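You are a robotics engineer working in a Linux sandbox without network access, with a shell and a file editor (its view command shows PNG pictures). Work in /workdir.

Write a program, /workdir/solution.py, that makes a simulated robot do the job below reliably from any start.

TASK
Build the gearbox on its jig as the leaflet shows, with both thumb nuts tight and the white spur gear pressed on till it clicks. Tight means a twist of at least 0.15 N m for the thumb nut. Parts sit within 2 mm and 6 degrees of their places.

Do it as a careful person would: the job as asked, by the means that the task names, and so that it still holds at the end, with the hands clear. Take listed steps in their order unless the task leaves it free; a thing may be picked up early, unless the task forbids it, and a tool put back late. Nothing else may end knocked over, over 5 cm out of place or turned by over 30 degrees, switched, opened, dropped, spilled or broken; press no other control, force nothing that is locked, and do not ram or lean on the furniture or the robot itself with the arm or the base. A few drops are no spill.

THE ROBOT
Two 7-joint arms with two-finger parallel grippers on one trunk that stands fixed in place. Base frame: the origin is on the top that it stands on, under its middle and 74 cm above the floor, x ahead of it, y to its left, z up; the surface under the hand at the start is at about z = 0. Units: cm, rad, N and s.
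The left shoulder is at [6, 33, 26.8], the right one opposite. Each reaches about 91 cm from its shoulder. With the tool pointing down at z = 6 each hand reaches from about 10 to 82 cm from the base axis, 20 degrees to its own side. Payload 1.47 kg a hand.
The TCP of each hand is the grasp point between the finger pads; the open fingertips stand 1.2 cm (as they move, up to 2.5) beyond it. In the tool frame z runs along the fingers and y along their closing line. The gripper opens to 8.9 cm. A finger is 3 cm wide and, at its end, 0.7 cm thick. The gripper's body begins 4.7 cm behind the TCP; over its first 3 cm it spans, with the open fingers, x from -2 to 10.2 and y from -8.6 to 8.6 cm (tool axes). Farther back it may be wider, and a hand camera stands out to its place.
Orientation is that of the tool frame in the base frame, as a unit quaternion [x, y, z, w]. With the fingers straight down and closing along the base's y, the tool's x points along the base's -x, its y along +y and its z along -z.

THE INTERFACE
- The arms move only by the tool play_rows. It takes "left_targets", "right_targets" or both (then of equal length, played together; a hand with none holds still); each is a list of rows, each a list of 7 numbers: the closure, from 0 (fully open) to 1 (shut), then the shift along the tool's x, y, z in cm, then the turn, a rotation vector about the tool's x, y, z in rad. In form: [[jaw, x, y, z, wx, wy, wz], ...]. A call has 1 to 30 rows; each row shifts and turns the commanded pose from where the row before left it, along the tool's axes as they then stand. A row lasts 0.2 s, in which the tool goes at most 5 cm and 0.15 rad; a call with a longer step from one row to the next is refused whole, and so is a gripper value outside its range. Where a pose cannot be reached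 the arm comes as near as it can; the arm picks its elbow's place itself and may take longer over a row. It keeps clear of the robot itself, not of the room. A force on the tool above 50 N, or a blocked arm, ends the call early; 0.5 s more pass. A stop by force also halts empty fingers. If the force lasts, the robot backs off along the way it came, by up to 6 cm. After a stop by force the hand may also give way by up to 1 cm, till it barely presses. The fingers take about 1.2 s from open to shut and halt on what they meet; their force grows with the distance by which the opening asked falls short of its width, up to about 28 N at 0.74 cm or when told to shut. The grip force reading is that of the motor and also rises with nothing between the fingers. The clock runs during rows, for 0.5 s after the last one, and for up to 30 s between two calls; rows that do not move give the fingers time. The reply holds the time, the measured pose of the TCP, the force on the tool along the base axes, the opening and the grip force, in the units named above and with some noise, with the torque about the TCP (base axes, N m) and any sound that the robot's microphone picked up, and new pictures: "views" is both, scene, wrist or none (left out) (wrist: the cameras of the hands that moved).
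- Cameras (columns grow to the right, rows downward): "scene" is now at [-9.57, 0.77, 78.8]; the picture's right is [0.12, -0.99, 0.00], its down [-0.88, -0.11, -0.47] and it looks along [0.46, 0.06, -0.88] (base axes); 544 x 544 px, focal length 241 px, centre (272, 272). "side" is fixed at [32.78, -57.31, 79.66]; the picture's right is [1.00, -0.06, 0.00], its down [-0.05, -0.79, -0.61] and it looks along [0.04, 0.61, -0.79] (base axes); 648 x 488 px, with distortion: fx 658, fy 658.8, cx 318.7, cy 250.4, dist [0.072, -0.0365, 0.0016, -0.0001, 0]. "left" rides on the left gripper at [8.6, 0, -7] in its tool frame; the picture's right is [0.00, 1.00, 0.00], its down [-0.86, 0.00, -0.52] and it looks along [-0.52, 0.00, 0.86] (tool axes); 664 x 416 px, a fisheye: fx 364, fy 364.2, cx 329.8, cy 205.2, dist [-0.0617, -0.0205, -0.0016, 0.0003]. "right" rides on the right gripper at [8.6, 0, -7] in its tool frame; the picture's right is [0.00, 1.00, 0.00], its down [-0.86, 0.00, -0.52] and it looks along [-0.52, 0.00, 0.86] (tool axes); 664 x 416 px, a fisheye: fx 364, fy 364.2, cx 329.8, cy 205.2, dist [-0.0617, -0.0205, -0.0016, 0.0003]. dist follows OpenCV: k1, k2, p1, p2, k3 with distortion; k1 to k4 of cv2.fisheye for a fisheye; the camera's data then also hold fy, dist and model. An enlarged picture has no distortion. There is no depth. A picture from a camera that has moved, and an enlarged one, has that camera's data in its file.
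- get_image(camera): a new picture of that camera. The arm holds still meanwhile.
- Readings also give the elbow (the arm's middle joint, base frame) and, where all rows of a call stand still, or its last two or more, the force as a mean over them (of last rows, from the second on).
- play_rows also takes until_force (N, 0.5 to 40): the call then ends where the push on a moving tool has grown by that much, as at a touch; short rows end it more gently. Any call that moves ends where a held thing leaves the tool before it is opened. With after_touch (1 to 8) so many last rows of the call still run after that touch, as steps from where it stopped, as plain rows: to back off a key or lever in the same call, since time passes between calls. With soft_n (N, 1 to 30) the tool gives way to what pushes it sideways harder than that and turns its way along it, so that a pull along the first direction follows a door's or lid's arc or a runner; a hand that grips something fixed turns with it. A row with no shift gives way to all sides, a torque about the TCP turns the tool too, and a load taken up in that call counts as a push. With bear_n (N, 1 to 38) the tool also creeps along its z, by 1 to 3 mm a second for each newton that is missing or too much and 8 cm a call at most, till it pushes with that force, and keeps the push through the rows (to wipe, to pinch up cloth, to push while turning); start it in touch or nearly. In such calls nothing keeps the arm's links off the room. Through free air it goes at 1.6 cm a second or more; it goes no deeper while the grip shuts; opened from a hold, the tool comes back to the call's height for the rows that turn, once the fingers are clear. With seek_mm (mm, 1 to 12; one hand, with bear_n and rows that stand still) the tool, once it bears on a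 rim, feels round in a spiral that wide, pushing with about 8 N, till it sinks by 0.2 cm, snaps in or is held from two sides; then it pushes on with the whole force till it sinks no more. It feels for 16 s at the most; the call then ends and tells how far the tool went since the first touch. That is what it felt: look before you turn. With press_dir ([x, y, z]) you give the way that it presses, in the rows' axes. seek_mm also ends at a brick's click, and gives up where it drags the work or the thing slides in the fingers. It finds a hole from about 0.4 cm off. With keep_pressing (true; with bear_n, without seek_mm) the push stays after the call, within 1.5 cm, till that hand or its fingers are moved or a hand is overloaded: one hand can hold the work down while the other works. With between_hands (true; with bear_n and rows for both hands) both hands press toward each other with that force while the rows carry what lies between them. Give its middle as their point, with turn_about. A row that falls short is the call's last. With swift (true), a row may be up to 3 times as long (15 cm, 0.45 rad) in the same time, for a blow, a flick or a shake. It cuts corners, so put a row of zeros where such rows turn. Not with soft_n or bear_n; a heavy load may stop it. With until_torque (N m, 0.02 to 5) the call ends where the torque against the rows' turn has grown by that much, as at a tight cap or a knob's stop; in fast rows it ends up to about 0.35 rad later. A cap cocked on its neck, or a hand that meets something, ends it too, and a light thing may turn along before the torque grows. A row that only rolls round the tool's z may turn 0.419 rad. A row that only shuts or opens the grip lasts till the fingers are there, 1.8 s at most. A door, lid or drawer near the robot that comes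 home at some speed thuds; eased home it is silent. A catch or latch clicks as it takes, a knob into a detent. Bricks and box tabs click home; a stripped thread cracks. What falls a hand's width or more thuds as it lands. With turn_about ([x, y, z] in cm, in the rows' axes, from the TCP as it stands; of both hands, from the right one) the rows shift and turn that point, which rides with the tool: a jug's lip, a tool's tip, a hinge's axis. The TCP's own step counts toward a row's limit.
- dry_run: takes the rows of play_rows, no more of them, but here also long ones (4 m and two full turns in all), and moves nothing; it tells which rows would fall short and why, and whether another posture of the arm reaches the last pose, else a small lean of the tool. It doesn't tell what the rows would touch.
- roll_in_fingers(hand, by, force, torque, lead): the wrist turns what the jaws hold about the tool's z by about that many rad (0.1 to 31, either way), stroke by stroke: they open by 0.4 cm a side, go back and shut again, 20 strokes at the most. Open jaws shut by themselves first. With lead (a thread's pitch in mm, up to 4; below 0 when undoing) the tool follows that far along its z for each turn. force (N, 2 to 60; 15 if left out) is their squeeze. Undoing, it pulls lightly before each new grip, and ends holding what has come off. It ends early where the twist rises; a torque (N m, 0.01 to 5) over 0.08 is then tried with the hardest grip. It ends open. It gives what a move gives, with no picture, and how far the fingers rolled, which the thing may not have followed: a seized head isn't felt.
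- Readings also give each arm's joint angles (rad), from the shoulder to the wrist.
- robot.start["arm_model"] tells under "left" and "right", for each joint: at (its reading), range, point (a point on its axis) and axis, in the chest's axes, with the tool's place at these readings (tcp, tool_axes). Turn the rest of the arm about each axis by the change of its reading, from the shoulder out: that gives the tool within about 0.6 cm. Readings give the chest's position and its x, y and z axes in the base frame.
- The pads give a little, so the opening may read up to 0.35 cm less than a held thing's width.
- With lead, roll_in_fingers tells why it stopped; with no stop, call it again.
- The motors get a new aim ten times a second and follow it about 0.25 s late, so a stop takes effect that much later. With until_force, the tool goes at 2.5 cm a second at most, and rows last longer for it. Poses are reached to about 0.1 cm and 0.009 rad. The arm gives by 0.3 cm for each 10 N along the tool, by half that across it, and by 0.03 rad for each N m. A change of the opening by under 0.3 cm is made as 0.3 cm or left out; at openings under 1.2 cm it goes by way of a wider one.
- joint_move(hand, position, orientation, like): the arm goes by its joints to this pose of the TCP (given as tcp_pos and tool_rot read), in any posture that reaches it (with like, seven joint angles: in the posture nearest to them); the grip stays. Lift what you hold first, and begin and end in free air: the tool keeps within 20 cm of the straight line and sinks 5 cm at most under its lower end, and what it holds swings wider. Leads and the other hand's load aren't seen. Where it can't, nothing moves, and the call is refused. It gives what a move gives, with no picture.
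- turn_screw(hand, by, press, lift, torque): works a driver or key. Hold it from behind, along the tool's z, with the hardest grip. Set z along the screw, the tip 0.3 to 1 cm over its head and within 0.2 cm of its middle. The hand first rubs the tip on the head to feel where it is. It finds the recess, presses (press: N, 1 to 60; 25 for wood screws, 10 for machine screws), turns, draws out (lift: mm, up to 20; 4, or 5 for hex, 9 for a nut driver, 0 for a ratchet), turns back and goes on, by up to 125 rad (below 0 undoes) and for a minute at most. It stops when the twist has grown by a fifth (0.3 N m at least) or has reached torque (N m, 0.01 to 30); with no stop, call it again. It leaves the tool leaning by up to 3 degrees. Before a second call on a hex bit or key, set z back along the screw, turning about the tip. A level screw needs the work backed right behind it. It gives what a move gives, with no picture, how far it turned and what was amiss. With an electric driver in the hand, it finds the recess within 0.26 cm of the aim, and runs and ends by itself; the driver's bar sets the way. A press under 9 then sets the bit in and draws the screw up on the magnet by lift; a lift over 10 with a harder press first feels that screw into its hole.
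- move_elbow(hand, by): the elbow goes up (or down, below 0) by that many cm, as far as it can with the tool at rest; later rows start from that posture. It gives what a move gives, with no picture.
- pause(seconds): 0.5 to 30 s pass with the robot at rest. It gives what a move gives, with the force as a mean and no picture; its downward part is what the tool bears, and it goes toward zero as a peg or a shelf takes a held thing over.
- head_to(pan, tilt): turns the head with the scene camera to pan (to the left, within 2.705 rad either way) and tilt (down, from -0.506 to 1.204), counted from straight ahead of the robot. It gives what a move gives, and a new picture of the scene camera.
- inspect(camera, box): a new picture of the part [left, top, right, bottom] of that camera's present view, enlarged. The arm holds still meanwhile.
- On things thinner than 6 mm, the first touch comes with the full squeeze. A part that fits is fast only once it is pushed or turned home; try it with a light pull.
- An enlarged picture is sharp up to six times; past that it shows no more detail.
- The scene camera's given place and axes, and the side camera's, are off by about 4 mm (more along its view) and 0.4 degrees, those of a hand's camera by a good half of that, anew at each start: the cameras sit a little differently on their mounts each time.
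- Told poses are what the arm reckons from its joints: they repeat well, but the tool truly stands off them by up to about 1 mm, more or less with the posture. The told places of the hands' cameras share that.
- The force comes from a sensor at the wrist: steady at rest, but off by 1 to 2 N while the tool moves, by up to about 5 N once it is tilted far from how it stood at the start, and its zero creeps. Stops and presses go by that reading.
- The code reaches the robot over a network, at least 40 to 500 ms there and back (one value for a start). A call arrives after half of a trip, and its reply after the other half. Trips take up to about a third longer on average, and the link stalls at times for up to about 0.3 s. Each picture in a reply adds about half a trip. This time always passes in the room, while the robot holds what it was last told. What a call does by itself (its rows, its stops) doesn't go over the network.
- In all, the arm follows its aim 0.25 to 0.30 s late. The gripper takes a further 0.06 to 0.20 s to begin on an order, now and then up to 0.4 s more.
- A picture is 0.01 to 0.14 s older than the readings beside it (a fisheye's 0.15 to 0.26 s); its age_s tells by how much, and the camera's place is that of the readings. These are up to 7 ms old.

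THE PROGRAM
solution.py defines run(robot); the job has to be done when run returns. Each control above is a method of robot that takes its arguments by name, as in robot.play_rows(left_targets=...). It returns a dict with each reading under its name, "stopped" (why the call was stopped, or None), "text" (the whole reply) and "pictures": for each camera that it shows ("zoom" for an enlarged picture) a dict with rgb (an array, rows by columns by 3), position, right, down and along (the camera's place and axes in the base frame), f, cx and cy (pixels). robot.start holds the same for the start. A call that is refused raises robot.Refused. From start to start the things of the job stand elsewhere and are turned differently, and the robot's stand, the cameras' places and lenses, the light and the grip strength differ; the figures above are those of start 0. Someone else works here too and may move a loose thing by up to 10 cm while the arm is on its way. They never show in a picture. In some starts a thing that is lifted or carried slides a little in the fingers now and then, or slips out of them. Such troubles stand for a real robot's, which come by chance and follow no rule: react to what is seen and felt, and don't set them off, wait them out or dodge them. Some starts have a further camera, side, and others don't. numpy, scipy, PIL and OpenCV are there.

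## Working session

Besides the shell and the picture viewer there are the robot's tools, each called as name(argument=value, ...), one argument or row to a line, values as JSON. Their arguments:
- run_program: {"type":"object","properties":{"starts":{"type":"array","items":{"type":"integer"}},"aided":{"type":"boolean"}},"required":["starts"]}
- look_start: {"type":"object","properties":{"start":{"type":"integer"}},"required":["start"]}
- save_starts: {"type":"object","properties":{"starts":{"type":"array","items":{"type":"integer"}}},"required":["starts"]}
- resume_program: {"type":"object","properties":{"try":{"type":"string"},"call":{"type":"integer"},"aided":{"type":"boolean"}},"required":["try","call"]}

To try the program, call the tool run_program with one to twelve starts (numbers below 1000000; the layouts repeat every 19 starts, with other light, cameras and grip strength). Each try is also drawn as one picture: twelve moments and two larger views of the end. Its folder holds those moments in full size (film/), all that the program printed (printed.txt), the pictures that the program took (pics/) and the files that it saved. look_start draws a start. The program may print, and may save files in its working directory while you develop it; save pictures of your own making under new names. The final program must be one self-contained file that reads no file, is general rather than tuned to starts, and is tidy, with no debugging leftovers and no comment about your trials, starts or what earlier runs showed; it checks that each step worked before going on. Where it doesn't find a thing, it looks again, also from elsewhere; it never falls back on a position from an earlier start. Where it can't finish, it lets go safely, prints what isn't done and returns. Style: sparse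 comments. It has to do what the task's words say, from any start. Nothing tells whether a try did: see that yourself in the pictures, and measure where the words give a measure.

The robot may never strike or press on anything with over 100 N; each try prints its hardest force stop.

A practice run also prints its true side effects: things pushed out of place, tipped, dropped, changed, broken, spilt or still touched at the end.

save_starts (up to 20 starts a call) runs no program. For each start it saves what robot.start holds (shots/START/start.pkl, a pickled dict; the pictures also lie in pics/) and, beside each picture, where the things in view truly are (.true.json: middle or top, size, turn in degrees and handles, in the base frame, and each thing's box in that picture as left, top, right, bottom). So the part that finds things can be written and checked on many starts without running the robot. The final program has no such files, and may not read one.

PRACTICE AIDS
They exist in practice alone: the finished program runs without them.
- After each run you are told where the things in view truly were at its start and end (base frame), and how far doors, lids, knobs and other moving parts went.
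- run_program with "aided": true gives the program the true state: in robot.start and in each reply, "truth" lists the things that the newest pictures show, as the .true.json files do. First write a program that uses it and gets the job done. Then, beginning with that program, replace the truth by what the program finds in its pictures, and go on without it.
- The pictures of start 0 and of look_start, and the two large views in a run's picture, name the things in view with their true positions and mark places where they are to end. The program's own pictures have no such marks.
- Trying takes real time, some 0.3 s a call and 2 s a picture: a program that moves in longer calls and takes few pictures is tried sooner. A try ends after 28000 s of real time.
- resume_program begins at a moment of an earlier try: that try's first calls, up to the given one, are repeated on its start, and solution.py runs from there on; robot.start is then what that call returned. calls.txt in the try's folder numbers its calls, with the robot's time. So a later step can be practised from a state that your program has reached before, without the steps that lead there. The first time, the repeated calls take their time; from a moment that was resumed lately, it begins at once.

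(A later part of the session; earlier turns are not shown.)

```bash
cd /workdir; cat src/e_vision.py
```

```text
# ---------------------------------------------------------------- seeing

NOTHING = np.zeros((0, 16))


def ramp(v, low, high):
    return np.clip((v - low) / (high - low), 0, 1)


def smoothed(image, sigma):
    return cv2.GaussianBlur(image, (0, 0), sigma)


def sample(image, uv):
    flat = uv.reshape(-1, uv.shape[-2], 2).astype(np.float32)
    return cv2.remap(image, flat, None, cv2.INTER_LINEAR).reshape(uv.shape[:-1] + image.shape[2:])


def doubled(t):
    """The normal to an image direction, at twice its angle, so that its sign does not matter."""
    t = unit(t)
    return np.stack([t[..., 1] ** 2 - t[..., 0] ** 2, -2 * t[..., 0] * t[..., 1]], -1)


class View:
    """A pinhole picture with its camera. A hand's camera is placed by that hand's calibration."""

    def __init__(self, picture, arm=None):
        self.rgb, self.f, self.arm = picture['rgb'], picture['f'], arm
        self.centre = np.array([picture['cx'], picture['cy']]) - 0.5
        self.size = np.array(self.rgb.shape[1::-1])
        self.eye = np.array(picture['position'], float)
        self.axes = Rotation.from_matrix(np.array([picture['right'], picture['down'], picture['along']]).T).as_matrix()
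        self.blockers = np.zeros((0, 3)), np.zeros(0)
        self.tint, self.cache = 0.3, {}
        if arm is not None:
            self.tool = arm.p.copy(), self.axes @ CAMERA_AXES.T
            self.place()

    def place(self):
        self.eye, self.axes = self.arm.camera(*self.tool)

    def project(self, points):
        v = (points - self.eye) @ self.axes
        return self.f * v[..., :2] / np.maximum(v[..., 2:], 0.1) + self.centre

    def ground(self, uv, z):
        ray = np.c_[(uv - self.centre) / self.f, np.ones(len(uv))] @ self.axes.T
        return self.eye + ray * (z - self.eye[2]) / np.minimum(ray[:, 2:], -1e-3)

    def scale(self, point):
        return self.f / max((point - self.eye) @ self.axes[:, 2], 1)

    def lines_up(self, a, b, within):
        return norm(self.project(a.middle) - self.project(b.middle)) < within * self.scale(a.middle)

    def sees(self, points, cover=NOTHING):
        uv = self.project(points)
        return (((uv > 2) & (uv < self.size - 3)).all(1) & ~hidden(points, self.eye, cover)
                & ~behind_balls(points, self.eye, *self.blockers))

    def colours(self):
        if 'colours' not in self.cache:
            rgb = smoothed(self.rgb.astype(np.float32), 1.0)
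            logs = np.log(rgb + 6)
            u, v, light = logs[..., 0] - logs[..., 1], logs[..., 1] - logs[..., 2], rgb.max(2) / np.median(rgb.max(2))
            grey = ramp(np.hypot(u, v - 0.03), 0.24, 0.14)
            self.cache['colours'] = [
                ramp(v - 0.5 * np.minimum(u, 0.25), 0.3, 0.46) * ramp(u, -0.16, -0.06) * ramp(u, 0.6, 0.45),
                ramp(v + 0.3 * u, 0.08, 0.2) * ramp(u, -0.1, -0.2),
                ramp(v, -0.2, -0.33) * ramp(u, -0.15, -0.3), ramp(u, 0.38, 0.58) * ramp(v, 0.55, 0.35),
                grey, ramp(np.hypot(u, v - 0.03), 0.34, 0.24) * ramp(light, 1.1, 1.35), grey * ramp(light, 1.1, 0.8),
                grey * ramp(rgb.max(2) / np.percentile(rgb.max(2), 90), 0.33, 0.48)]
        return self.cache['colours']

    def slopes(self, sigma):
        """Edge strength by direction, and the same evened out so that faint edges count like bold ones."""
        sigma = 1.5 ** max(0, round(np.log(sigma / 0.8) / np.log(1.5))) * 0.8
        if sigma not in self.cache:
            image = smoothed(np.sqrt(self.rgb.astype(np.float32) + 4), sigma)
            gx, gy = (cv2.Sobel(image, cv2.CV_32F, *d) for d in ((1, 0), (0, 1)))
            xx, yy, xy = dot(gx, gx), dot(gy, gy), dot(gx, gy)
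            raw = np.dstack([xx - yy, 2 * xy]) / np.float32(max(np.percentile(xx + yy, 40), 0.02 / sigma ** 2))
            strength = norm(raw)
            peak = smoothed(cv2.dilate(strength, np.ones((int(3 * sigma) | 1,) * 2, np.uint8)), sigma / 2)
            self.cache[sigma] = raw, raw / (peak + 8)[..., None]
        return self.cache[sigma]

    def pooled(self, grain, point, kind):
        """Edge directions and the colours of a kind of thing, spread over `grain` cm at the depth of a point."""
        scale = self.scale(point)
        fine, pool = max(0.8, 0.022 * scale, 0.2 * grain * scale), 1.3 ** round(np.log(grain * scale) / np.log(1.3))
        shrink, used = max(1, int(pool / 1.5)), {int(c) for c in np.r_[kind.paint, kind.halo][:, 3]}

        def small(m):
            whole = m[:len(m) // shrink * shrink, :m.shape[1] // shrink * shrink]
            return cv2.resize(whole, None, fx=1 / shrink, fy=1 / shrink, interpolation=cv2.INTER_AREA)

        if ('edges', pool) not in self.cache:
            field = smoothed(small(self.slopes(fine)[1]), pool / shrink) * np.float32(np.hypot(pool, fine) / fine)
            self.cache['edges', pool] = field / np.maximum(1, norm(field) / 0.9)[..., None]
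        for c in used:
            if (c, pool) not in self.cache:
                self.cache[c, pool] = smoothed(2 * small(self.colours()[c]) - 1, 0.5 * pool / shrink)
        return shrink, self.cache['edges', pool], {c: self.cache[c, pool] for c in used}


def weights(view, edges, paint):
    """Shares of edges and paint in a score. A thing that shows little cannot score in full."""
    return edges[:, 6] / (edges[:, 6].sum() + 15), view.tint * paint[:, 4] / (np.abs(paint[:, 4]).sum() + 3)


def distinct(along, weight):
    """Edge directions less most of their mean, so that mere stripes do not score."""
    return along - 0.7 * (weight @ along)[..., None, :]


def scores(thing, views, grain, shifts, turns, spins, cover=NOTHING):
    """How well the thing matches the pictures after each of some small moves."""
    total, kind = 0, thing.kind
    R = rot(turns) @ thing.R
    for view in views:
        edges, spinning, paint = thing.features(view, cover)
        shrink, field, colours = view.pooled(grain, thing.middle, kind)
        we, wp = weights(view, edges, paint)

        def pixels(points, R):
            return (view.project((points - kind.middle) @ R.swapaxes(1, 2) + (thing.middle + shifts)[:, None]) + 0.5) / shrink - 0.5

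        spun = R @ rot(spins[:, None] * Z)
        uv, ahead = (np.concatenate([pixels(points[spinning], spun), pixels(points[~spinning], R)], 1)
                     for points in (edges[:, :3], edges[:, :3] + 0.02 * edges[:, 3:6]))
        if len(edges):
            total = total + dot(sample(field, uv), distinct(doubled(ahead - uv), we)) @ we
        for c in np.unique(paint[:, 3]):
            some = paint[:, 3] == c
            total = total + sample(colours[int(c)], pixels(paint[some, :3], R)) @ wp[some]
    return total / len(views) + np.zeros(len(shifts))


def climb(thing, views, spread, grains, cover=NOTHING, axes=np.eye(3), tries=160):
    """Moves the thing to where it matches best, by trying ever smaller random moves."""
    random, kind = np.random.default_rng(0), thing.kind
    shape = np.diag(np.r_[spread, 0.5 * kind.period] ** 2 + 1e-12)
    for n, grain in enumerate(grains):
        moves = random.multivariate_normal(np.zeros(7), shape, tries)
        moves[0] = 0
        if n < len(grains) // 2:
            moves[1::3, 6] = (random.random(len(moves[1::3])) - 0.5) * kind.period
        shifts, turns = moves[:, :3] @ axes.T, moves[:, 3:6] @ axes.T
        if kind.round:
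            turns -= np.outer(turns @ thing.axis, thing.axis)
        score = scores(thing, views, grain, shifts, turns, moves[:, 6], cover)
        best = np.argsort(-score)[:tries // 10]
        top = best[0]
        share = np.exp((score[best] - score[top]) / (0.5 * (score[top] - score[best[-1]]) + 1e-6))
        share /= share.sum()
        spin = moves[top, 6] + share @ np.clip(wrap(moves[best, 6] - moves[top, 6], kind.period + 1e-9), -0.1 * kind.period, 0.1 * kind.period)
        thing = thing.shifted(share @ shifts[best], share @ turns[best], spin)
        thing.score = score[top]
        shape = 0.45 * shape + 0.55 * np.cov(moves[best].T)
    return thing


def guesses(kind, views, point, radius, attitudes, heights=(0.0,), keep=6):
    """Likely poses near a point, by matching the thing in each attitude at every place."""
    grain = max(kind.grain, 1.2 / views[0].scale(point))
    steps = np.arange(-radius, radius + 1e-6, grain)
    depths = np.array([kind.depth(R) for R in attitudes])
    levels = np.arange(depths.min() + heights[0], depths.max() + heights[-1] + 2 * grain, 1.5 * grain)
    grid = np.stack(np.meshgrid(levels, point[0] + steps, point[1] + steps, indexing='ij'), -1)[..., [1, 2, 0]]
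    middle = np.r_[point[:2], depths[0] + np.mean(heights)]
    crops = []
    for view in views:
        shrink, field, colours = view.pooled(grain, middle, kind)
        step, at = 0.8 * grain * view.scale(middle), view.project(middle)
        offsets = np.round((view.project(grid) - at) / step).astype(int)
        half = int(1.5 * kind.size / (0.8 * grain)) + 1
        span = min(np.abs(offsets).max(), 200)
        line = np.arange(-half - span, half + span + 1) * step
        uv = (at + np.stack(np.meshgrid(line, line), -1) + 0.5) / shrink - 0.5
        used = [int(c) for c in np.unique(kind.paint[:, 3])]
        layers = [*cv2.split(sample(field, uv)), *(sample(colours[c], uv) for c in used)]
        index = np.clip(offsets + span, 0, 2 * span) @ [1, 2 * span + 1]
        crops.append((view, step, at, half, used, layers, index))
    found = []
    for R, depth in zip(attitudes, depths):
        some = np.nonzero((levels > depth + heights[0] - 0.76 * grain) & (levels < depth + heights[-1] + 0.76 * grain))[0]
        centre = np.r_[point[:2], levels[some].mean()]
        thing, total = Thing(kind, centre - R @ kind.middle, R), 0
        for view, step, at, half, used, layers, index in crops:
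            edges, _, paint = thing.features(view)
            we, wp = weights(view, edges, paint)
            points = np.r_[edges[:, :3], paint[:, :3], edges[:, :3] + 0.02 * edges[:, 3:6]] @ R.T + thing.p
            uv, n = (view.project(points) - view.project(centre)) / step, len(edges)
            cells = np.clip(np.round(uv).astype(int) + half, 0, 2 * half) @ [1, 2 * half + 1]
            along = distinct(doubled(uv[-n:] - uv[:n]), we) * we[:, None]
            parts = [(cells[:n], along[:, 0]), (cells[:n], along[:, 1])] + [(cells[n:-n], wp * (paint[:, 3] == c)) for c in used]
            match = sum(cv2.matchTemplate(layer, np.bincount(*part, (2 * half + 1) ** 2).reshape(2 * half + 1, -1).astype(np.float32),
                                          cv2.TM_CCORR) for layer, part in zip(layers, parts))
            total = total + match.ravel()[index[some]] / len(views)
        for _ in range(2):
            best = np.unravel_index(total.argmax(), total.shape)
            place = grid[some[best[0]], best[1], best[2]]
            found.append(Thing(kind, place - R @ kind.middle, R, total[best]))
            total[:, norm(grid[0, ..., :2] - place[:2]) < 1.2] = -1
    found.sort(key=lambda t: -t.score)
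    kept = []
    for thing in found:
        if len(kept) < keep and all(not views[0].lines_up(thing, k, 0.8) or thing.axis @ k.axis < 0.88 for k in kept):
            kept.append(thing)
    return kept


def settle(thing, views, spread, cover=NOTHING, axes=np.eye(3), reaches=(0.12, 0.08, 0.05, 0.04), calibrate=None):
    """Fits the thing's edges to those in the pictures. Its score becomes the share of them that are there."""
    spread = np.r_[spread, thing.kind.period, [0.3] * 3 + [0.006] * 3 if calibrate else [0] * 6] + 1e-7
    gone = np.r_[np.zeros(7), calibrate.mount if calibrate else np.zeros(6)]
    for reach in reaches:
        rows, misses, trust, shares = [], [], [], []
        for view in views:
            edges, spinning, _ = thing.features(view, cover)
            if len(edges) < 5:
                shares.append(0)
                continue
            points, along = edges[:, :3] @ thing.R.T + thing.p, edges[:, 3:6] @ thing.R.T
            uv, scale = view.project(points), view.scale(thing.middle)
            t = unit(view.project(points + 0.01 * along) - uv)
            n, far = t[:, ::-1] * [1, -1], max(reach * scale, 1.6)
            raw, even = view.slopes(max(far / 5, 0.012 * scale))
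            d = np.linspace(-1.2 * far, 1.2 * far, 25)
            where = uv[:, None] + d[:, None] * n[:, None]
            profile = np.sqrt(np.maximum(dot(sample(raw, where), doubled(t)[:, None]), 0))
            peaks = (profile[:, 1:-1] >= profile[:, 2:]) & (profile[:, 1:-1] > profile[:, :-2])
            i, j = np.arange(len(uv)), (peaks * np.sqrt(profile[:, 1:-1]) * np.exp(-(d[1:-1] / far) ** 2)).argmax(1) + 1
            a, b, c = profile[i, j - 1], profile[i, j], profile[i, j + 1]
            miss = (d[j] + (d[1] - d[0]) * np.clip(0.5 * (a - c) / np.minimum(a - 2 * b + c, -1e-6), -1, 1)) / far
            clear = ramp(dot(sample(even, where)[i, j], doubled(t)), 0.1, 0.5) * peaks.any(1) * edges[:, 6]
            v = (points - view.eye) @ view.axes
            g = np.c_[n, -dot(n, v[:, :2]) / v[:, 2]] @ view.axes.T * view.f / v[:, 2:] / far
            turn = np.cross(points - thing.middle, g)
            spin = turn @ thing.axis
            if thing.kind.round:
                turn = turn - np.outer(spin, thing.axis)
            camera = -np.c_[g @ view.tool[1], np.cross(points - view.eye, g) @ view.tool[1]] if calibrate else np.zeros((len(g), 6))
            rows.append(np.c_[g @ axes, turn @ axes, spin * spinning, camera])
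            misses.append(miss)
            trust.append(clear)
            shares.append(clear @ np.exp(-(miss / 0.7) ** 2) / (edges[:, 6].sum() + 5))
        if not rows:
            thing.score, thing.shares = 0, shares
            return thing
        J, miss, trust = np.vstack(rows), np.concatenate(misses), np.concatenate(trust)
        step = np.zeros(13)
        for _ in range(5):
            w = 2 * trust / (1 + ((miss - J @ step) / 0.45) ** 2) ** 2
            step = np.linalg.solve(J.T @ (J * w[:, None]) + np.diag(spread ** -2), J.T @ (w * miss) - gone / spread ** 2)
        gone += step
        turn = axes @ step[3:6]
        thing = thing.shifted(axes @ step[:3], turn - thing.kind.round * (turn @ thing.axis) * thing.axis, step[6])
        thing.score, thing.shares = np.mean(shares), shares
        if calibrate:
            calibrate.mount = calibrate.mount + step[7:]
            for view in views:
                view.place()
    return thing


def overhead(views, low, high, scale):
    """Pictures from one place, joined into one that looks straight down on a part of the bench."""
    eye = views[0].eye
    xs, ys = np.arange(high[0], low[0], -1 / scale), np.arange(high[1], low[1], -1 / scale)
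    strips, blank = [], np.median(views[0].rgb, (0, 1))
    for some in np.array_split(xs, 12):
        floor = np.stack([*np.meshgrid(some, ys, indexing='ij'), np.zeros((len(some), len(ys)))], -1)
        rgb, weight = 0, 0
        for view in views:
            uv = view.project(floor)
            inside = np.clip(np.minimum(uv, view.size - 1 - uv).min(-1, keepdims=True), 0, 40) ** 2 * (view.f / 100) ** 6
            rgb, weight = rgb + inside * sample(view.rgb, uv), weight + inside
        strips.append((np.where(weight > 0, rgb / (weight + 1e-9), blank).astype(np.uint8), weight[..., 0] > 0))
    rgb, covered = (np.concatenate(v) for v in zip(*strips))
    joined = View(dict(rgb=rgb, f=scale * eye[2], position=eye, right=-Y, down=-X, along=-Z,
                       cx=(high[1] - eye[1]) * scale + 0.5, cy=(high[0] - eye[0]) * scale + 0.5))
    joined.blockers, joined.covered, joined.tint = views[0].blockers, covered, 0.8
    return joined


def hints(kind, view, cover, upset):
    """Places where an overhead picture has a patch of the thing's colour, or for a grey gear, much fine detail."""
    scale, colour = view.f / view.eye[2], view.colours()[int(kind.paint[0, 3])]
    sigma = min(0.45 * kind.size, 2.5) * scale
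    if kind in (INPUT, SPUR):
        field = view.slopes(0.06 * scale)[0]
        field = field / (norm(field) + 10)[..., None]
        sigma = 0.55 * kind.solids[:, 3].max() * scale
        heat = smoothed(norm(field), sigma) - norm(smoothed(field, sigma))
        if upset and kind is INPUT:
            steel = view.colours()[STEEL]
            heat = smoothed(norm(field) * steel, sigma) - 0.7 * smoothed(steel, 3 * sigma)
    else:
        heat = smoothed(colour, sigma) - 0.9 * smoothed(colour, 2.2 * sigma)
    width = int(max(kind.size, 2) * scale) | 1
    v, u = np.nonzero((heat == cv2.dilate(heat, np.ones((width, width), np.uint8))) & (heat > 0.07))
    order = np.argsort(-heat[v, u])
    points = view.ground(np.c_[u, v][order], kind.height / 2)
    return points[view.sees(points, cover)]


def scout(kind, view, cover, others=(), upset=False):
    """Things of a kind in an overhead picture, the likeliest first: those that stand or lean, or else those fallen over."""
    found, points = [], hints(kind, view, cover, upset)
    for other in others:
        if other.kind.round and other.kind is not kind and other.score > 0.9:
            points = points[norm(view.project(points) - view.project(other.middle)) > 0.7 * other.kind.size * view.scale(other.p)]
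    attitudes = [R for R in kind.attitudes if (R[2, 2] < 0.75) == upset]
    for point in points[:40 if kind is INPUT and not upset else 14 if kind.size < 3 else 6] if attitudes else ():
        for guess in guesses(kind, [view], point, 0.6 * kind.size + 0.3, attitudes, keep=2):
            spread = [0.2, 0.2, 0.1] + ([0.15] * 3 if kind.round else [0, 0, 0.04])
            found.append(climb(guess, [view], spread, kind.grain * np.array([1, 1, 0.8, 0.6, 0.5, 0.5]), tries=100))
            found[-1].score -= 0.1 * min(tilt_of(found[-1].axis), 1.2) * kind.round
    kept = []
    for thing in sorted(found, key=lambda t: -t.score):
        if all(norm(thing.middle - k.middle) > max(1.9, 0.7 * kind.size) for k in kept):
            kept.append(thing)
    return kept


def refine(thing, views, cover, spread=(0.15,) * 6, axes=np.eye(3)):
    return climb(thing, views, spread, thing.kind.grain * np.array([1, 1, 0.8, 0.7, 0.6, 0.5, 0.4, 0.4]), cover, axes)


def rated(thing, view, cover):
    """The thing, with a score from 0 to 1 for how surely the picture shows it just so."""
    still = np.zeros((1, 3))
    match = scores(thing, [view], 0.4 * thing.kind.grain, still, still, np.zeros(1), cover)[0]
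    return Thing(thing.kind, thing.p, thing.R, (thing.score + match) / 2)


def sharpen(thing, views, cover):
    """Fits a thing to all pictures, then closely to the last: the arm stands a little differently for each."""
    ray, depth = frame(thing.middle - views[-1].eye, X), 0.3
    if len(views) > 1:
        thing, depth = refine(refine(thing, views, cover), views[-1:], cover, [0.12, 0.12] + [0.02] * 4, ray), 0.05
    thing = settle(thing, views[-1:], [0.15, 0.15, depth] + [0.1] * 3, cover, ray, (0.14, 0.1, 0.07, 0.05, 0.04))
    if thing.kind in (BEARING, NUT) and thing.axis[2] < 0:
        thing = thing.shifted(0, PI * thing.R[:, 0])
    return rated(thing, views[-1], cover)


def locate(lead, view, radius, heights, cover):
    """The best match for a thing near where it was thought to be."""
    kind, views = lead.kind, [view]
    axes = frame(lead.middle - view.eye, X) if kind.round else np.eye(3)
    spread = [0.15, 0.15, 0.4, 0.15, 0.15, 0.15] if kind.round else [0.15, 0.15, 0.15, 0.05, 0.08, 0.03]
    found, tilts = [lead], np.round([R[2, 2] for R in kind.attitudes], 2)
    for tilt in np.unique(tilts):
        found += guesses(kind, views, lead.middle, radius, np.array(kind.attitudes)[tilts == tilt], heights, 3)
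    found = [climb(t, views, spread, kind.grain * np.array([1, 1, 0.8, 0.7]), cover, axes, 100) for t in found]
    found = [refine(t, views, cover, spread, axes) for t in sorted(found, key=lambda t: -t.score)[:10]]
    best = max(found, key=lambda t: t.score)
    widest = best.p + best.R @ kind.solids[kind.solids[:, 3].argmax(), :3]
    over = rot(PI * best.R[:, 1])
    found += [refine(t, views, cover, spread, axes) for t in (best, best.carried(widest - over @ widest, over))]
    found = [sharpen(t, views, cover) for t in found if t.score > best.score - 0.15]
    return max(found, key=lambda t: t.score + 0.03 * t.axis[2])
```

```bash
cd /workdir; cat tools/off.py tools/pics.py tools/plan.py dev/trace.py dev/dbg.py dev/t_mem.py; sed -n 150,217p src/d_parts.py
```

```text
import sys,os,time; sys.path.insert(0,'/workdir/tools')
from load import load; load(globals(),'f')
from pics import *
JIGS={0:(29.5,6),1:(24.5,31),2:(29.5,36),3:(19.5,1),4:(24.5,1),5:(29.5,-4),8:(29.5,-4),11:(24.5,-9),12:(29.5,-4),13:(29.5,-4),16:(19.5,1)}
class FakeArm:
    camera=Arm.camera
    def __init__(s): s.mount=np.zeros(6)
def mkview(d,arms):
    if d['cam']=='scene': v=View(d['pic'])
    else:
        a=arms.setdefault(d['cam'],FakeArm()); a.p=np.array(d['last'][d['cam']+'_tcp_pos']); v=View(d['pic'],a)
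    v.d=d; return v
def draw(v,things,cover=NOTHING,crop=None,size=400,col=(255,0,255)):
    im=np.ascontiguousarray(v.rgb[...,::-1]); k=1; o=np.zeros(2)
    if crop:
        c=v.project(things[0].middle); h=crop*v.scale(things[0].middle); k=size/2/h; o=c-h
        im=cv2.warpAffine(im,np.array([[k,0,-o[0]*k],[0,k,-o[1]*k]]),(size,size),flags=cv2.INTER_CUBIC)
        im=np.clip(im*(200/max(np.percentile(im,97),1)),0,255).astype(np.uint8)
    for t in things:
        e,_,p=t.features(v,cover); P=e[:,:3]@t.R.T+t.p; T=e[:,3:6]@t.R.T
        for a,b in zip(v.project(P-0.035*T),v.project(P+0.035*T)):
            cv2.line(im,tuple(((a-o)*k*8).astype(int).tolist()),tuple(((b-o)*k*8).astype(int).tolist()),col,1,cv2.LINE_AA,3)
    return im
def runs(pat): return [os.path.basename(r) for r in sorted(glob.glob('/workdir/runs/'+pat))]
def layout(run): return int(run.split('start')[1])%19
import pickle,glob,cv2,sys,numpy as np
sys.path.insert(0,'/workdir/tools')
from mont import mont
def getpic(f):
    d=pickle.load(open(f,'rb')); d['pic']['rgb']=cv2.imdecode(d['pic']['rgb'],1); d['file']=f; return d
def pics(run,tag=None,cam=None):
    out=[]
    for f in sorted(glob.glob('/workdir/runs/%s/p[0-9]*.pkl'%run)):
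        d=pickle.load(open(f,'rb'))
        if (tag is None or tag in d['tag']) and (cam is None or d['cam'] in cam): out.append(getpic(f))
    return out
def bgr(d): return np.ascontiguousarray(d['pic']['rgb'][...,::-1])
def label(d): return d['file'].split('/')[-2][4:].replace('start','s')+' '+d['file'][-8:-4].lstrip('0')
if __name__=='__main__':
    cols,scale=int(sys.argv[1]),float(sys.argv[2]); D=[]
    for a in sys.argv[3:]:
        run,sel=a.split(':')
        D+=[getpic('/workdir/runs/%s/p%04d.pkl'%(run,int(n))) for n in sel.split(',')] if sel[0].isdigit() else pics(run,sel)
    cv2.imwrite('/workdir/view/a.png',mont([bgr(d) for d in D],cols,[label(d) for d in D],scale))
import sys,os,time,pickle; sys.path.insert(0,'/workdir/tools')
from load import load; load(globals())
from starts import truth,start
NAMES={'gearbox bearing':BEARING,'output gear':OUTPUT,'idler gear':IDLER,'input gear':INPUT,'top plate':PLATE,'thumb nut':NUT,'spur gear':SPUR,'gear block':BLOCK,'bearing board':BOARD}
class R_:
    Refused=KeyError
def setup(i):
    r=R_(); r.start=start(i); job=Job(r); b=job.bench
    J=pickle.load(open('/workdir/dev/jigs.pkl','rb'))
    b.set_out(Thing(JIG,[*J[i%19],0])); b.unseen[:]=False
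    b.leaflets=[Thing(LEAFLET,b.jig.p+[21,y,0]) for y in (0,-64)]
    for a in job.arms:
        a.q=a.parked.copy(); a.p,a.R=a.kin.pose(a.q); a.stowed=True; a.jig=b.jig
    for o in truth(i):
        k=NAMES.get(o['name'])
        if k and norm(np.array(o['centre'])-b.jig.p)<50:
            R=rot((np.radians(o['yaw'])+PI/2)*Z); t=Thing(k,np.array(o['centre'])-R@k.middle,R,2.0); t.tilt=o['tilt']
            if k in (BLOCK,BOARD): t.p[2]=0
            t.p[2]=max(t.p[2],0)
            if all(norm(t.middle-u.middle)>0.5 for u in b.leads[k]): b.leads[k].append(t)
    job.arm=job.arms[0]
    return job

# ---- tracing, development only
def _t(t): return '%s%s t%.0f s%.2f'%(t.kind.name[:5],np.round(t.middle,2),np.degrees(tilt_of(t.axis)),t.score) if isinstance(t,Thing) else str(t)
def _wrap(owner,name,show,pre=None):
    f=owner[name] if isinstance(owner,dict) else getattr(owner,name)
    def g(*a,**k):
        t0=time.time()
        if pre: SPY.tag=pre(*a,**k); log('> '+SPY.tag)
        r=f(*a,**k); s=show and show(r,*a,**k)
        if s: log(' %s: %s (%.1fs)'%(name,s,time.time()-t0))
        return r
    owner.__setitem__(name,g) if isinstance(owner,dict) else setattr(owner,name,g)
def _true(t):
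    T=[o for o in SPY.truth if t.kind.name in o['name'] and 'board' not in o['name']]
    if not T: return ''
    o=min(T,key=lambda o:norm(o['centre']-t.middle)); return ' TRUE d%s t%s'%(np.round(t.middle-o['centre'],2),o['tilt'])
def _save(view,things):
    pickle.dump([(t.kind.name,t.p,t.R,t.score) for t in things]+[(view.eye,view.axes,view.blockers)],open('f%04d_%d.pkl'%(SPY.n,len(SPY.__dict__.setdefault('fits',[]))),'wb')); SPY.fits.append(0)
G_=globals()
_wrap(G_,'locate',lambda r,k,v,*a:_save(v,[r]) or _t(r)+_true(r))
_wrap(G_,'sharpen',lambda r,t,v,c:len(v)>1 and (_save(v[-1],[r]) or _t(r)+_true(r)))
_wrap(G_,'plan_grasp',lambda r,a,t,*x,**k:'%s %.2f '%(a.side,r[0])+('hold %d open %.1f direct %d pitch %.2f tilt %.2f'%(r[2].hold,r[2].opening,r[2].direct,np.arccos(np.clip(-r[2].R[:,2]@t.axis,-1,1)),tilt_of(-r[2].R[:,2])) if r[2] else ''))
_wrap(Bench,'absorb',lambda r,b,v,*a:' '.join('%s[%s]'%(k.name[:5],' '.join('%.0f,%.0f,%.1f:%.2f'%(*t.middle,t.score) for t in L[:b.wanted(k)+1])) for k,L in b.leads.items())+' unseen %d'%b.unseen.sum())
_wrap(Job,'find_jig',lambda r,j:_t(j.bench.jig)+str([_t(l) for l in j.bench.leaflets]))
_wrap(Job,'use',lambda r,j,a:not a.__dict__.get('told') and (a.__dict__.update(told=1) or '%s %s %s mount %s'%(a.side,np.round(a.jig.p,3),np.round(rotvec(a.jig.R)*100,2),np.round(a.mount*[1,1,1,100,100,100],2))+str(np.round(a.jig.shares,2))))
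_wrap(Job,'survey',lambda r,j,**k:'err %s'%j.scene_error,lambda *a,**k:'survey')
_wrap(Job,'glance',None,lambda j,p,*a,**k:'glance %s'%p)
_wrap(Job,'mount',lambda *a:'DONE',lambda j,s:'MOUNT '+describe(s))
_wrap(Job,'take',None,lambda j,l,s:'take '+_t(l))
_wrap(Job,'close_on',None,lambda j,a,t,g:'close %s'%g.p)
_wrap(Job,'drag',lambda *a:'dragged',lambda j,t:'drag '+_t(t))
_wrap(Job,'put_down',None,lambda j,a:'put_down')
_wrap(Job,'insert',lambda r,*a:str(r),lambda j,a,s:'insert '+s[0].name)
_wrap(Job,'check_hold',lambda v,j,a,*x:_save(v,[a.held.carried(a.p,a.R)]) or 'in tool %s axis %s s%.2f'%(a.held.p,np.round(a.held.axis,3),a.held.score)+_true(a.held.carried(a.p,a.R)))
_wrap(Job,'assembly',lambda r,j,a,v:'d %s yaw %.4f'%(r.p-a.jig.p,rotvec(r.R@a.jig.R.T)[2]))
_wrap(Job,'line_up',lambda r,*a:'goal %s'%r[0])
_wrap(Job,'height_on_seat',lambda r,*a:'%.2f'%r+' '+_t(G_['_rated'])+_true(G_['_rated']),lambda j,a,s,*x:'in_place '+s[0].name)
_wrap(Job,'make_good',lambda r,*a:str(r),lambda j,s:'make_good')
_wrap(Job,'mesh',lambda r,j,a,p,R:'felt %s'%(r-p))
_wrap(G_,'rated',lambda r,*a:G_.update(_rated=r))
_wrap(Job,'recover',None,lambda j,t:'recover')
for n_ in('press_bearing','press_spur','tighten'): _wrap(Job,n_,lambda r,*a:str(r))
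_run=run
def print(*a): builtins.print(*a); log('!!',*a)
def run(robot):
    global SPY
    SPY=Spy(robot); t0=time.time()
    try: _run(SPY)
    except BaseException: log(traceback.format_exc()); builtins.print(traceback.format_exc()[-400:])
    log('real %.0f'%(time.time()-t0))

# ---- development only
import builtins, pickle, time, traceback
np.set_printoptions(suppress=True, linewidth=200, precision=2)
_log = open('log.txt', 'w')
def log(*a): builtins.print(*a, file=_log, flush=True)
def extra(r):
    return [l[:150] for l in r['text'].split('\n') if not l.startswith(('time','left_','right_','chest','head pan')) and 'joints allow' not in l]
class Spy:
    def __init__(s, robot): s.robot=robot; s.start=robot.start; s.Refused=robot.Refused; s.n=0; s.last=robot.start; s.truth=robot.start.get('truth',[]); s.tag=''
    def __getattr__(s, name):
        def call(**k):
            t=time.time()
            try: r=getattr(s.robot,name)(**k)
            except s.Refused as e:
                log('   REFUSED',name,str(e)[:200],np.round(k.get('like',0),2)); raise
            s.n+=1
            if 'truth' in r and r['truth']: s.truth=r['truth']
            if 'time' in r and 'right_tcp_pos' in r: s.last=r
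            if name in('inspect','get_image'):
                pic=dict(list(r['pictures'].values())[0]); pic['rgb']=cv2.imencode('.png',pic['rgb'])[1]
                pickle.dump(dict(pic=pic,cam=k['camera'],last={a:b for a,b in s.last.items() if a not in('pictures','arm_model')},truth=r.get('truth'),tag=s.tag),open('p%04d.pkl'%s.n,'wb'))
                log('   [%d] pic'%s.n,k['camera'],s.tag)
            elif name=='joint_move':
                q=np.array(r[k['hand']+'_joint angles']); log('   [%d] t%.0f jm'%(s.n,r['time']),k['hand'][0],np.array(k['position']),q,*(['OFF',np.array(k['like'])] if np.abs(q-k['like']).max()>0.05 else []),*extra(r))
            elif name!='dry_run':
                h='left' if 'left_targets' in k or k.get('hand')=='left' else 'right'
                log('   [%d] t%.0f'%(s.n,r['time']),name[:5],h[0],np.array(r[h+'_tcp_pos']),'f',np.array(r[h+'_contact_force']),'w',r[h+'_grip_width'],{a:b for a,b in k.items() if 'targets' not in a and a not in('hand','press_dir','turn_about')} or '',*[e.replace('the force on the tool changed by as much as was asked; the commanded pose now lies on the row','force')[:110] for e in extra(r)])
            return r
        return call
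exec(open('/workdir/tools/plan.py').read())
import glob,json,resource,tracemalloc,cProfile,pstats
from PIL import Image
run=sys.argv[1]; job=setup(int(run.split('start')[1])); b=job.bench; b.leads={k:[] for k in KIT}
F=sorted(glob.glob('/workdir/runs/%s/pics/*.json'%run)); i=[n for n,f in enumerate(F) if f.endswith('scene.json')][2]
V=[]
for f in F[i:i+10]:
    d=json.load(open(f)); d['rgb']=np.array(Image.open(f[:-4]+'png').convert('RGB'))
    for k in('position','right','down','along'): d[k]=np.array(d[k])
    V.append(View(d))
rss=lambda: resource.getrusage(resource.RUSAGE_SELF).ru_maxrss//1024
print(V[1].rgb.shape,rss()); t=time.time()
o=overhead(V,b.spots.min(0),b.spots.max(0),16); print(o.rgb.shape,rss(),time.time()-t)
_s=scout
def scout(k,*a):
    t=time.time(); r=_s(k,*a); print(k.name,rss(),'%.1f'%(time.time()-t),end='; '); return r
pr=cProfile.Profile(); pr.enable(); b.absorb(o,len(sys.argv)>2); pr.disable(); print()
pstats.Stats(pr).sort_stats('tottime').print_stats(7)
BOARD = Kind('bearing board', [block([0, 0, 0.25], [4.2, 6.7, 0.25])] + [drum(0.75, 0, 1.25, x, y) for x in (-2.4, 2.4) for y in (-4.8, 0, 4.8)],
             [rectangle(4.2, 6.7, 0.5)], [patch(GREY, [0], np.linspace(-6, 6, 7), 0.5), patch(GREY, (-3.3, 3.3), (-2.4, 2.4), 0.5)],
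             turnings(90, 5), [patch(GREY, (-5.2, 5.2), (-4, 0, 4), 0), patch(GREY, (-2, 2), (-7.7, 7.7), 0)], grain=0.35)
SLOPE = rot(0.48 * Y)
LEAFLET = Kind('leaflet', [block(SLOPE @ [0.3, 0, 14.85], [14.85, 21, 0.3], 0, SLOPE @ rot(PI / 2 * Y)), block([15.5, 0, 11], [4, 21, 11])],
               [edge(SLOPE @ a, SLOPE @ b, pitch=1) for a, b in
                [([0, -21, z], [0, 21, z]) for z in (0, 29.7)] + [([0, y, 0], [0, y, 29.7]) for y in (-21, 21)]],
               [np.c_[SLOPE[:, 2] * z + y * Y[None], WHITE, 1] for z in (1, 8, 15, 22, 28) for y in np.linspace(-20, 20, 9)], [],
               [patch(WHITE, [-2], np.linspace(-18, 18, 9), 0), patch(WHITE, [3], (-24, 24), 5), patch(WHITE, [8], (-24, 24), 14)])


class Thing:
    def __init__(self, kind, p, R=np.eye(3), score=0.0):
        self.kind, self.p, self.R, self.score = kind, np.array(p, float), R, score

    @property
    def middle(self):
        return self.p + self.R @ self.kind.middle

    @property
    def axis(self):
        return self.R[:, 2]

    def solids(self):
        return moved(self.kind.solids, self.p, self.R)

    def shifted(self, shift, turn=np.zeros(3), spin=0.0):
        R = rot(turn) @ self.R @ rot(spin * Z)
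        return Thing(self.kind, self.middle + shift - R @ self.kind.middle, R, self.score)

    def carried(self, p, R):
        return Thing(self.kind, p + R @ self.p, R @ self.R, self.score)

    def relative(self, p, R):
        return Thing(self.kind, (self.p - p) @ R, R.T @ self.R, self.score)

    def levelled(self):
        """The thing set upright, if it nearly is."""
        return self.shifted(0, np.cross(self.axis, Z)) if tilt_of(self.axis) < (0.06 if self.kind.round else 0.12) else self

    def features(self, view, cover=None):
        """The edges that a camera sees, which of them spin with the thing, and its paint; in its own axes."""
        kind, eye = self.kind, (view.eye - self.p) @ self.R
        edges = np.vstack([kind.pattern, kind.edges, kind.sides(eye)])
        halo = kind.halo[~hidden(kind.halo[:, :3], 2 * kind.halo[:, :3] - eye, kind.solids, -0.15)]
        paint = np.r_[kind.paint, halo]
        if kind is INPUT:  # Bare steel looks grey only where it mirrors the ceiling.
            paint = paint[distance(paint[:, :3] + 0.1 * self.R[2], kind.solids) > 0.07]
        points = np.r_[edges[:, :3], paint[:, :3]]
        seen = ~hidden(points, eye, kind.solids)
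        if cover is not None:
            seen &= view.sees(points @ self.R.T + self.p, cover)
        spins = np.arange(len(edges)) < len(kind.pattern)
        edges[spins & (edges[:, 5] == 0), 6] *= np.clip((unit(eye - kind.middle)[2] / 0.75) ** 2, 0.1, 1)
        return edges[seen[:len(edges)]], spins[seen[:len(edges)]], paint[seen[len(edges):]]

    def balls(self):
        """Balls that fill the thing, to keep it clear of others."""
        balls = []
        for x, y, z, hx, hy, hz, r in self.kind.solids[:, :7]:
            if hy <= hz:
                balls.append(chain([x, y, z - hz + hx], [x, y, z + hz - hx], int(hz / hx) + 1, hx))
            elif hx == hy:
                balls.append(np.c_[ring(hx - hz, z, pitch=2 * hz)[:, :3], np.full(len(ring(hx - hz, z, pitch=2 * hz)), hz)])
            else:
                balls += [chain([s * (hx - hz), hz - hy, z], [s * (hx - hz), hy - hz, z], 13, hz) for s in (-1, 1)]
        balls = np.vstack(balls)
        return np.c_[balls[:, :3] @ self.R.T + self.p, balls[:, 3]]
```

```bash
cd /workdir; cat tools/ed.py; cat src/c_solid.py; sed -n 1,150p src/d_parts.py
```

```text
import glob
def sub(k,a,b):
    f=glob.glob('/workdir/src/%s_*.py'%k)[0] if len(k)==1 else k
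    s=open(f).read(); assert s.count(a)==1,(f,a[:60],s.count(a)); open(f,'w').write(s.replace(a,b))
def fn(k,name,new):
    """replace a function or method by name"""
    import re
    f=glob.glob('/workdir/src/%s_*.py'%k)[0]; L=open(f).read().split('\n')
    new=new.strip('\n'); ind=len(new)-len(new.lstrip(' ')) if new else None
    I=[i for i,l in enumerate(L) if re.match(r' *(def|class) %s[(:]'%name,l) and (ind is None or len(l)-len(l.lstrip(' '))==ind)]; assert len(I)==1,(name,I)
    i=I[0]; ind=len(L[i])-len(L[i].lstrip(' ')); j=i+1
    while j<len(L) and (not L[j].strip() or len(L[j])-len(L[j].lstrip(' '))>ind): j+=1
    if new:
        while not L[j-1].strip(): j-=1
    L[i:j]=new.split('\n') if new else []
    open(f,'w').write('\n'.join(L))


# ---------------------------------------------------------------- solids

def block(middle, half, corner=0.0, R=np.eye(3)):
    """A box with rounded upright edges, as one row: middle, half sizes, corner radius, axes."""
    return np.r_[middle, half, corner, R.ravel()][None]


def drum(r, z0, z1, x=0.0, y=0.0):
    return block([x, y, (z0 + z1) / 2], [r, r, (z1 - z0) / 2], r)


def moved(solids, p, R):
    axes = R @ solids[:, 7:].reshape(-1, 3, 3)
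    return np.c_[solids[:, :3] @ R.T + p, solids[:, 3:7], axes.reshape(-1, 9)]


def grown(solids, by):
    return solids + np.r_[0, 0, 0, [by] * 4, [0] * 9]


def inside_axes(points, solids, shift=True):
    axes = solids[:, 7:].reshape(-1, 3, 3)
    local = (points @ axes.transpose(1, 0, 2).reshape(3, -1)).reshape(points.shape[:-1] + (len(solids), 3))
    return local - np.einsum('mi,mij->mj', solids[:, :3], axes) if shift else local


def corner_distance(a, b):
    return np.hypot(np.maximum(a, 0), np.maximum(b, 0)) + np.minimum(np.maximum(a, b), 0)


def outline_distance(local, solids):
    r = solids[:, 6]
    return corner_distance(np.abs(local[..., 0]) - solids[:, 3] + r, np.abs(local[..., 1]) - solids[:, 4] + r) - r


def distance(points, solids):
    """Signed distance from each point to the nearest solid."""
    local = inside_axes(points, solids)
    return corner_distance(outline_distance(local, solids), np.abs(local[..., 2]) - solids[:, 5]).min(-1, initial=99)


def hidden(points, eye, solids, skin=0.03):
    """Which points have a solid between them and the eye."""
    a, d = inside_axes(points, solids), inside_axes(unit(eye - points), solids, False)
    ends = (np.array([-1, 1])[:, None, None] * (solids[:, 5] - skin) - a[..., 2]) / (d[..., 2] + 1e-9)
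    enter, leave = np.maximum(ends.min(0), 0), np.minimum(ends.max(0), norm(eye - points)[:, None])
    nearest = np.clip(-dot(a[..., :2], d[..., :2]) / (dot(d[..., :2], d[..., :2]) + 1e-9), enter, leave)
    t = np.stack([enter, nearest, leave])[..., None]
    return ((outline_distance(a + t * d, solids).min(0) < -skin) & (leave > enter)).any(1)


def behind_balls(points, eye, middles, radii):
    ray, to = unit(points - eye), middles - eye
    along = ray @ to.T
    return ((dot(to, to) - along ** 2 < radii ** 2) & (along > 0) & (along < norm(points - eye)[:, None])).any(1)


MAST = np.vstack([drum(5.3, 0, 3.2), drum(3.6, 3, 7.5), block([-1.9, 0, 8.9], [9.3, 2.45, 1.8], 0.6),
                  block([-8.2, 0, 41], [1.8, 1.8, 32], 1.8, rot(-0.245 * Y))])
HEAD = drum(8, 68, 86, -12)
BASES = np.vstack([drum(6.4, 0, 1.5, 6, y) for y in (-33, 33)])
# The robot keeps its hands out of these spaces round the arms' feet.
KEEP_OUT = np.vstack([drum(7.3, 3.4, 14, 7.3, y) for y in (-33, 33)])
BENCH = block([0, 0, -50], [300, 300, 50])


def wall(point, normal):
    """The half space behind a plane."""
    return block(np.asarray(point) - 100 * normal, [400, 400, 100], 0, frame(normal, normal[[1, 2, 0]] + 0.1))


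# ---------------------------------------------------------------- what the things look like

YELLOW, GREEN, BLUE, RED, GREY, WHITE, DARK, STEEL = range(8)


def ring(r, z, x=0.0, y=0.0, weight=1.0, pitch=0.2):
    """Edges are rows of place, direction and weight."""
    a = np.linspace(0, 2 * PI, max(12, int(2 * PI * r / pitch)), endpoint=False)
    return np.c_[r * heading(a) + [x, y, z], heading(a + PI / 2), np.full(len(a), weight)]


def edge(a, b, weight=1.0, pitch=0.3):
    a, b = np.array(a, float), np.array(b, float)
    n = int(norm(b - a) / pitch) + 1
    return np.c_[a + (np.arange(n)[:, None] + 0.5) / n * (b - a), np.tile(np.r_[unit(b - a), weight], (n, 1))]


def rectangle(x, y, z, corner=0.0, weight=1.0, pitch=0.5):
    a, b = x - corner, y - corner
    sides = [edge([s * x, -b, z], [s * x, b, z], weight, pitch) for s in (-1, 1)]
    sides += [edge([-a, s * y, z], [a, s * y, z], weight, pitch / 2) for s in (-1, 1)]
    if corner > 0.5:
        arcs = ring(corner, z, weight=weight, pitch=pitch / 2)[1:]
        arcs[:, :2] += np.sign(arcs[:, :2]) * [a, b]
        sides.append(arcs)
    return np.vstack(sides)


def around(edges, n):
    turns = rot(np.arange(n)[:, None] * 2 * PI / n * Z)
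    return np.vstack([np.c_[edges[:, :3] @ R.T, edges[:, 3:6] @ R.T, edges[:, 6]] for R in turns])


def teeth(n, tip, z0, z1, pitch=0.5):
    root, waist = tip - 0.325, tip - 0.17
    tooth = [edge([tip - 0.02, 0, z0 + 0.1], [tip - 0.02, 0, z1 - 0.1], 0.5, pitch)]
    for z in (z0, z1):
        for s in (-1, 1):
            tooth += [edge([root, s * 0.113, z], [waist, s * 0.105, z], 0.6), edge([waist, s * 0.11, z], [tip, s * 0.035, z])]
        tooth.append(np.r_[root * heading(PI / n) + z * Z, heading(PI / n + PI / 2), 1][None])
    return around(np.vstack(tooth), n)


def dots(colour, r, z, weight=1.0, n=10):
    """Paint is rows of place, colour and weight."""
    return np.c_[r * heading(np.arange(n) * 2 * PI / n) + z * Z, np.tile([colour, weight], (n, 1))]


def patch(colour, xs, ys, z, weight=1.0):
    return np.array([[x, y, z, colour, weight] for x in xs for y in ys])


def shaft_edges(top):
    rims = [ring(0.26, z) for z in (0, top)] + [ring(0.4, z) for z in (0.14, top - 0.14)]
    return np.vstack(rims + [ring(0.6, 2.88), ring(0.6, 0.62, weight=0.5)])


def leanings(*tilts):
    """Attitudes of a round thing: for each tilt (in degrees), evenly spread directions."""
    return [rot(np.radians(t) * heading(a)) for t in tilts
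            for a in np.linspace(0, 2 * PI, max(1, int(20 * np.sin(np.radians(t)))), endpoint=False)]


def turnings(span, step):
    return [rot(a * Z) for a in np.radians(np.arange(-span, span, step))]


class Kind:
    """A sort of thing in its own axes: z along its axis, the origin under its foot."""

    def __init__(self, name, solids, edges, paint, attitudes, halo=(), pattern=(), period=0.0, smooth=(), grain=0.14):
        self.name, self.solids, self.attitudes, self.grain = name, np.vstack(solids), attitudes, grain
        self.edges, self.paint = np.vstack(edges), np.vstack(paint)
        self.halo = np.vstack([np.zeros((0, 5)), *halo]) * [1, 1, 1, 1, -1]
        self.pattern, self.period = np.vstack([np.zeros((0, 7)), *pattern]), period
        self.smooth = self.solids[list(smooth)]
        self.height = (self.solids[:, 2] + self.solids[:, 5]).max()
        self.middle = self.height / 2 * Z
        self.size = norm(np.r_[self.edges, self.pattern][:, :3] - self.middle).max()
        self.round = not self.solids[:, :2].any() and np.allclose(self.solids[:, 3], self.solids[:, 6])

    def sides(self, eye):
        """The outlines of the smooth cylinders as seen from a point."""
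        lines = [np.zeros((0, 7))]
        for x, y, z, r, _, half in self.smooth[:, :6]:
            to = eye[:2] - [x, y]
            for s in (-1, 1) if norm(to) > 3 * r else ():
                at = r * heading(np.arctan2(to[1], to[0]) + s * np.arccos(r / norm(to))) + [x, y, z]
                lines.append(edge(at - (half - 0.1) * Z, at + (half - 0.1) * Z, 0.8, 0.2))
        return np.vstack(lines)

    def depth(self, R):
        """How far the thing reaches below its middle."""
        up, s = R[2], self.solids
        flat = (s[:, 3:5] - s[:, 6:7]) @ np.abs(up[:2]) + s[:, 6] * norm(up[:2])
        return (flat + s[:, 5] * abs(up[2]) - (s[:, :3] - self.middle) @ up).max()


def shafted_gear(name, colour, z0, z1, pinion=False):
    solids, edges = [drum(0.4, 0, 4.2), drum(0.61, 0.6, 2.9), drum(2.69, z0, z1)], [shaft_edges(4.2)]
    paint = [dots(colour, r, z) for r in (1.3, 2.2) for z in (z0, z1)] + [dots(colour, 2.69, (z0 + z1) / 2)]
    if pinion:
        solids.append(drum(1.19, 0.7, z0))
        edges.append(around(edge([1.18, 0, 0.8], [1.18, 0, z0 - 0.1], 0.6), 28))
        paint += [dots(colour, 1.19, 1.0, 2), dots(colour, 0.8, 0.7)]
    return Kind(name, solids, edges, paint,
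                leanings(0, 19, 37, 55, 125, 143, 161, 180), [dots(colour, 2.95, z, n=16) for z in (z0 - 0.15, z1 + 0.15)],
                [teeth(34, 2.7, z0, z1)], 2 * PI / 34, (0, 1), 0.17)


POCKETS, POSTS = (-3.6, 0.0, 3.6), (-7.6, 7.6)
JIG = Kind('jig', [block([0, 0, 0.4], [3.8, 10.8, 0.4], 0.3), block([0, 0, 1.85], [2.2, 8.8, 1.05], 0.8)]
           + [drum(r, 2.9, top, 0, y) for y in POSTS for r, top in ((0.58, 5.4), (0.3, 7.5))],
           [rectangle(2.2, 8.8, 2.87, 0.8), rectangle(3.8, 10.8, 0.75, 0.3, 0.4)] + [ring(1.21, 2.9, 0, y) for y in POCKETS]
           + [ring(0.2, 7.5, 0, y) for y in POSTS] + [ring(0.32, 0.99, x, y) for x in (-2.92, 2.92) for y in (-9.92, 9.92)],
           [patch(YELLOW, (-1.7, 1.7), np.linspace(-8, 8, 9), 2.9), patch(DARK, (-2, 0, 2), (-10, 10), 0.8, 2),
            patch(BLUE, [-3.2], (-1.4, 1.4), 0.8), patch(GREEN, [-3.2], (-5, -2.2), 0.8)],
           turnings(180, 4), smooth=(3, 5), grain=0.3)
PLATE = Kind('top plate', [block([0, 0, 0.45], [2.2, 8.8, 0.45], 0.8)],
             [rectangle(2.2, 8.8, z, 0.8) for z in (0.02, 0.88)] + [ring(1.14, 0.87, 0, y) for y in POCKETS]
             + [ring(0.67, 0, 0, y) for y in POCKETS] + [ring(0.34, z, 0, y) for y in POSTS for z in (0, 0.9)],
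             [patch(YELLOW, (-1.7, 1.7), np.linspace(-8, 8, 9), z) for z in (0, 0.9)],
             turnings(90, 4) + [R @ rot(PI * Y) for R in turnings(90, 4)],
             [patch(YELLOW, (-2.9, 2.9), np.linspace(-8, 8, 7), 0.45), patch(YELLOW, (-1, 1), (-9.5, 9.5), 0.45)], grain=0.25)
BEARING = Kind('bearing', [drum(1.1, 0, 0.7)],
               [ring(r, z, pitch=0.13) for r in (0.59, 0.91) for z in (0, 0.7)] + [ring(1.09, z, weight=0.5) for z in (0.05, 0.65)],
               [dots(RED, 0.75, z, n=14) for z in (0, 0.7)], leanings(0, 25, 50, 90), smooth=[0], grain=0.1)
NUT = Kind('thumb nut', [drum(0.98, 0, 1.2)],
           [ring(r, z, pitch=0.13) for r in (0.425, 0.94) for z in (0, 1.2)] + [ring(0.33, z, weight=0.5) for z in (0.02, 1.18)],
           [dots(YELLOW, 0.7, z) for z in (0, 1.2)], leanings(0, 25, 50, 90), [dots(YELLOW, 1.25, z, 0.7) for z in (0, 1.2)],
           smooth=[0], grain=0.11)
OUTPUT = shafted_gear('output gear', GREEN, 0.8, 1.6)
IDLER = shafted_gear('idler gear', BLUE, 1.75, 2.6, pinion=True)
INPUT = Kind('input gear', [drum(0.4, 0, 5.2), drum(0.61, 0.6, 2.9), drum(1.19, 1.7, 2.7)], [shaft_edges(5.2)],
             [dots(GREY, 0.75, z, 0.4) for z in (1.7, 2.7)] + [dots(STEEL, 0.4, z, 0.2) for z in (0.3, 3.4, 4.1, 4.8)]
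             + [dots(STEEL, 0.61, 1.1, 0.3), dots(STEEL, 1.19, 2.2, 0.4)], leanings(0, 19, 37, 55, 72, 90, 108, 125, 143, 161, 180),
             (), [teeth(14, 1.19, 1.7, 2.7, 0.17)], 2 * PI / 14, (0, 1), 0.12)
SPUR = Kind('spur gear', [drum(0.85, 0, 1.6), drum(2.36, 0, 0.6)],
            [ring(0.76, 1.6), ring(0.85, 1.5, weight=0.6), *(ring(2.15, z, weight=0.4) for z in (0, 0.6)),
             *(around(edge([2.17, 0, z], [2.35, 0, z], 0.4), 46) for z in (0, 0.6))],
            [dots(GREY, r, z) for r in (0.95, 2.0) for z in (0, 0.6)] + [dots(GREY, 0.4, 1.6, n=4)],
            leanings(0, 19, 37, 143, 161, 180), [dots(GREY, 2.7, z, 0.5) for z in (0, 0.6)],
            [around(ring(0.385, z, 1.46), 6) for z in (0, 0.6)], PI / 3, [0], 0.15)
BLOCK = Kind('gear block', [block([0, 0, 0.6], [6.6, 6.6, 0.6])], [rectangle(6.6, 6.6, 1.2)],
             [patch(GREY, (-5.5, -2, 2, 5.5), (-5.5, -2, 2, 5.5), 1.2)], turnings(45, 5),
             [patch(GREY, (-7.6, 7.6), (-4, 0, 4), 0), patch(GREY, (-4, 0, 4), (-7.6, 7.6), 0)], grain=0.35)
BOARD_SHOULDERS = 1.32
BOARD = Kind('bearing board', [block([0, 0, 0.25], [4.2, 6.7, 0.25])] + [drum(0.75, 0, 1.25, x, y) for x in (-2.4, 2.4) for y in (-4.8, 0, 4.8)],
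```

```bash
cd /workdir; grep -n 'no free way' runs/029_start16/log.txt | head -3; n=$(grep -n 'no free way' runs/029_start16/log.txt | head -1 | cut -d: -f1); sed -n "$((n-14)),$((n+1))p" runs/029_start16/log.txt | cut -c1-220
```

```text
514:!! upper input bearing: no free way for the left arm
521:!! upper input bearing: no free way for the left arm
528:!! upper input bearing: no free way for the left arm
   [293] t652 play_ l [19.54  0.95 10.  ] f [ 0.3 -0.4 -0.6] w 1.29 
   [294] t655 play_ l [19.53  1.03  9.04] f [-0.1  0.3  0.1] w 1.29 {'until_force': 5} stopped in row 14 (left hand): force's line, as far along as t
 press_bearing: True (8.1s)
   [295] t657 play_ l [19.49  1.03 10.59] f [ 0.6  0.  -0.8] w 1.29 
   [296] t658 play_ l [19.54  1.05 15.53] f [ 0.6 -0.1 -0.8] w 1.29 
> in_place bearing
   [297] pic left in_place bearing
 assembly: d [-0.02 -0.    0.01] yaw 0.0010 (0.3s)
 height_on_seat: 0.17 beari[19.56  1.04  6.32] t0 s0.88 TRUE d[0.06 0.04 0.12] t0 (2.3s)
 mount: DONE (159.5s)
> MOUNT upper input bearing
> take beari[12.09 19.3   1.64] t5 s1.30
 plan_grasp: right 4.52 hold 0 open 3.6 direct 0 pitch 0.20 tilt 0.17 (23.2s)
 plan_grasp: left 2.24 hold 0 open 3.6 direct 1 pitch 0.20 tilt 0.28 (8.0s)
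!! upper input bearing: no free way for the left arm
> recover
```

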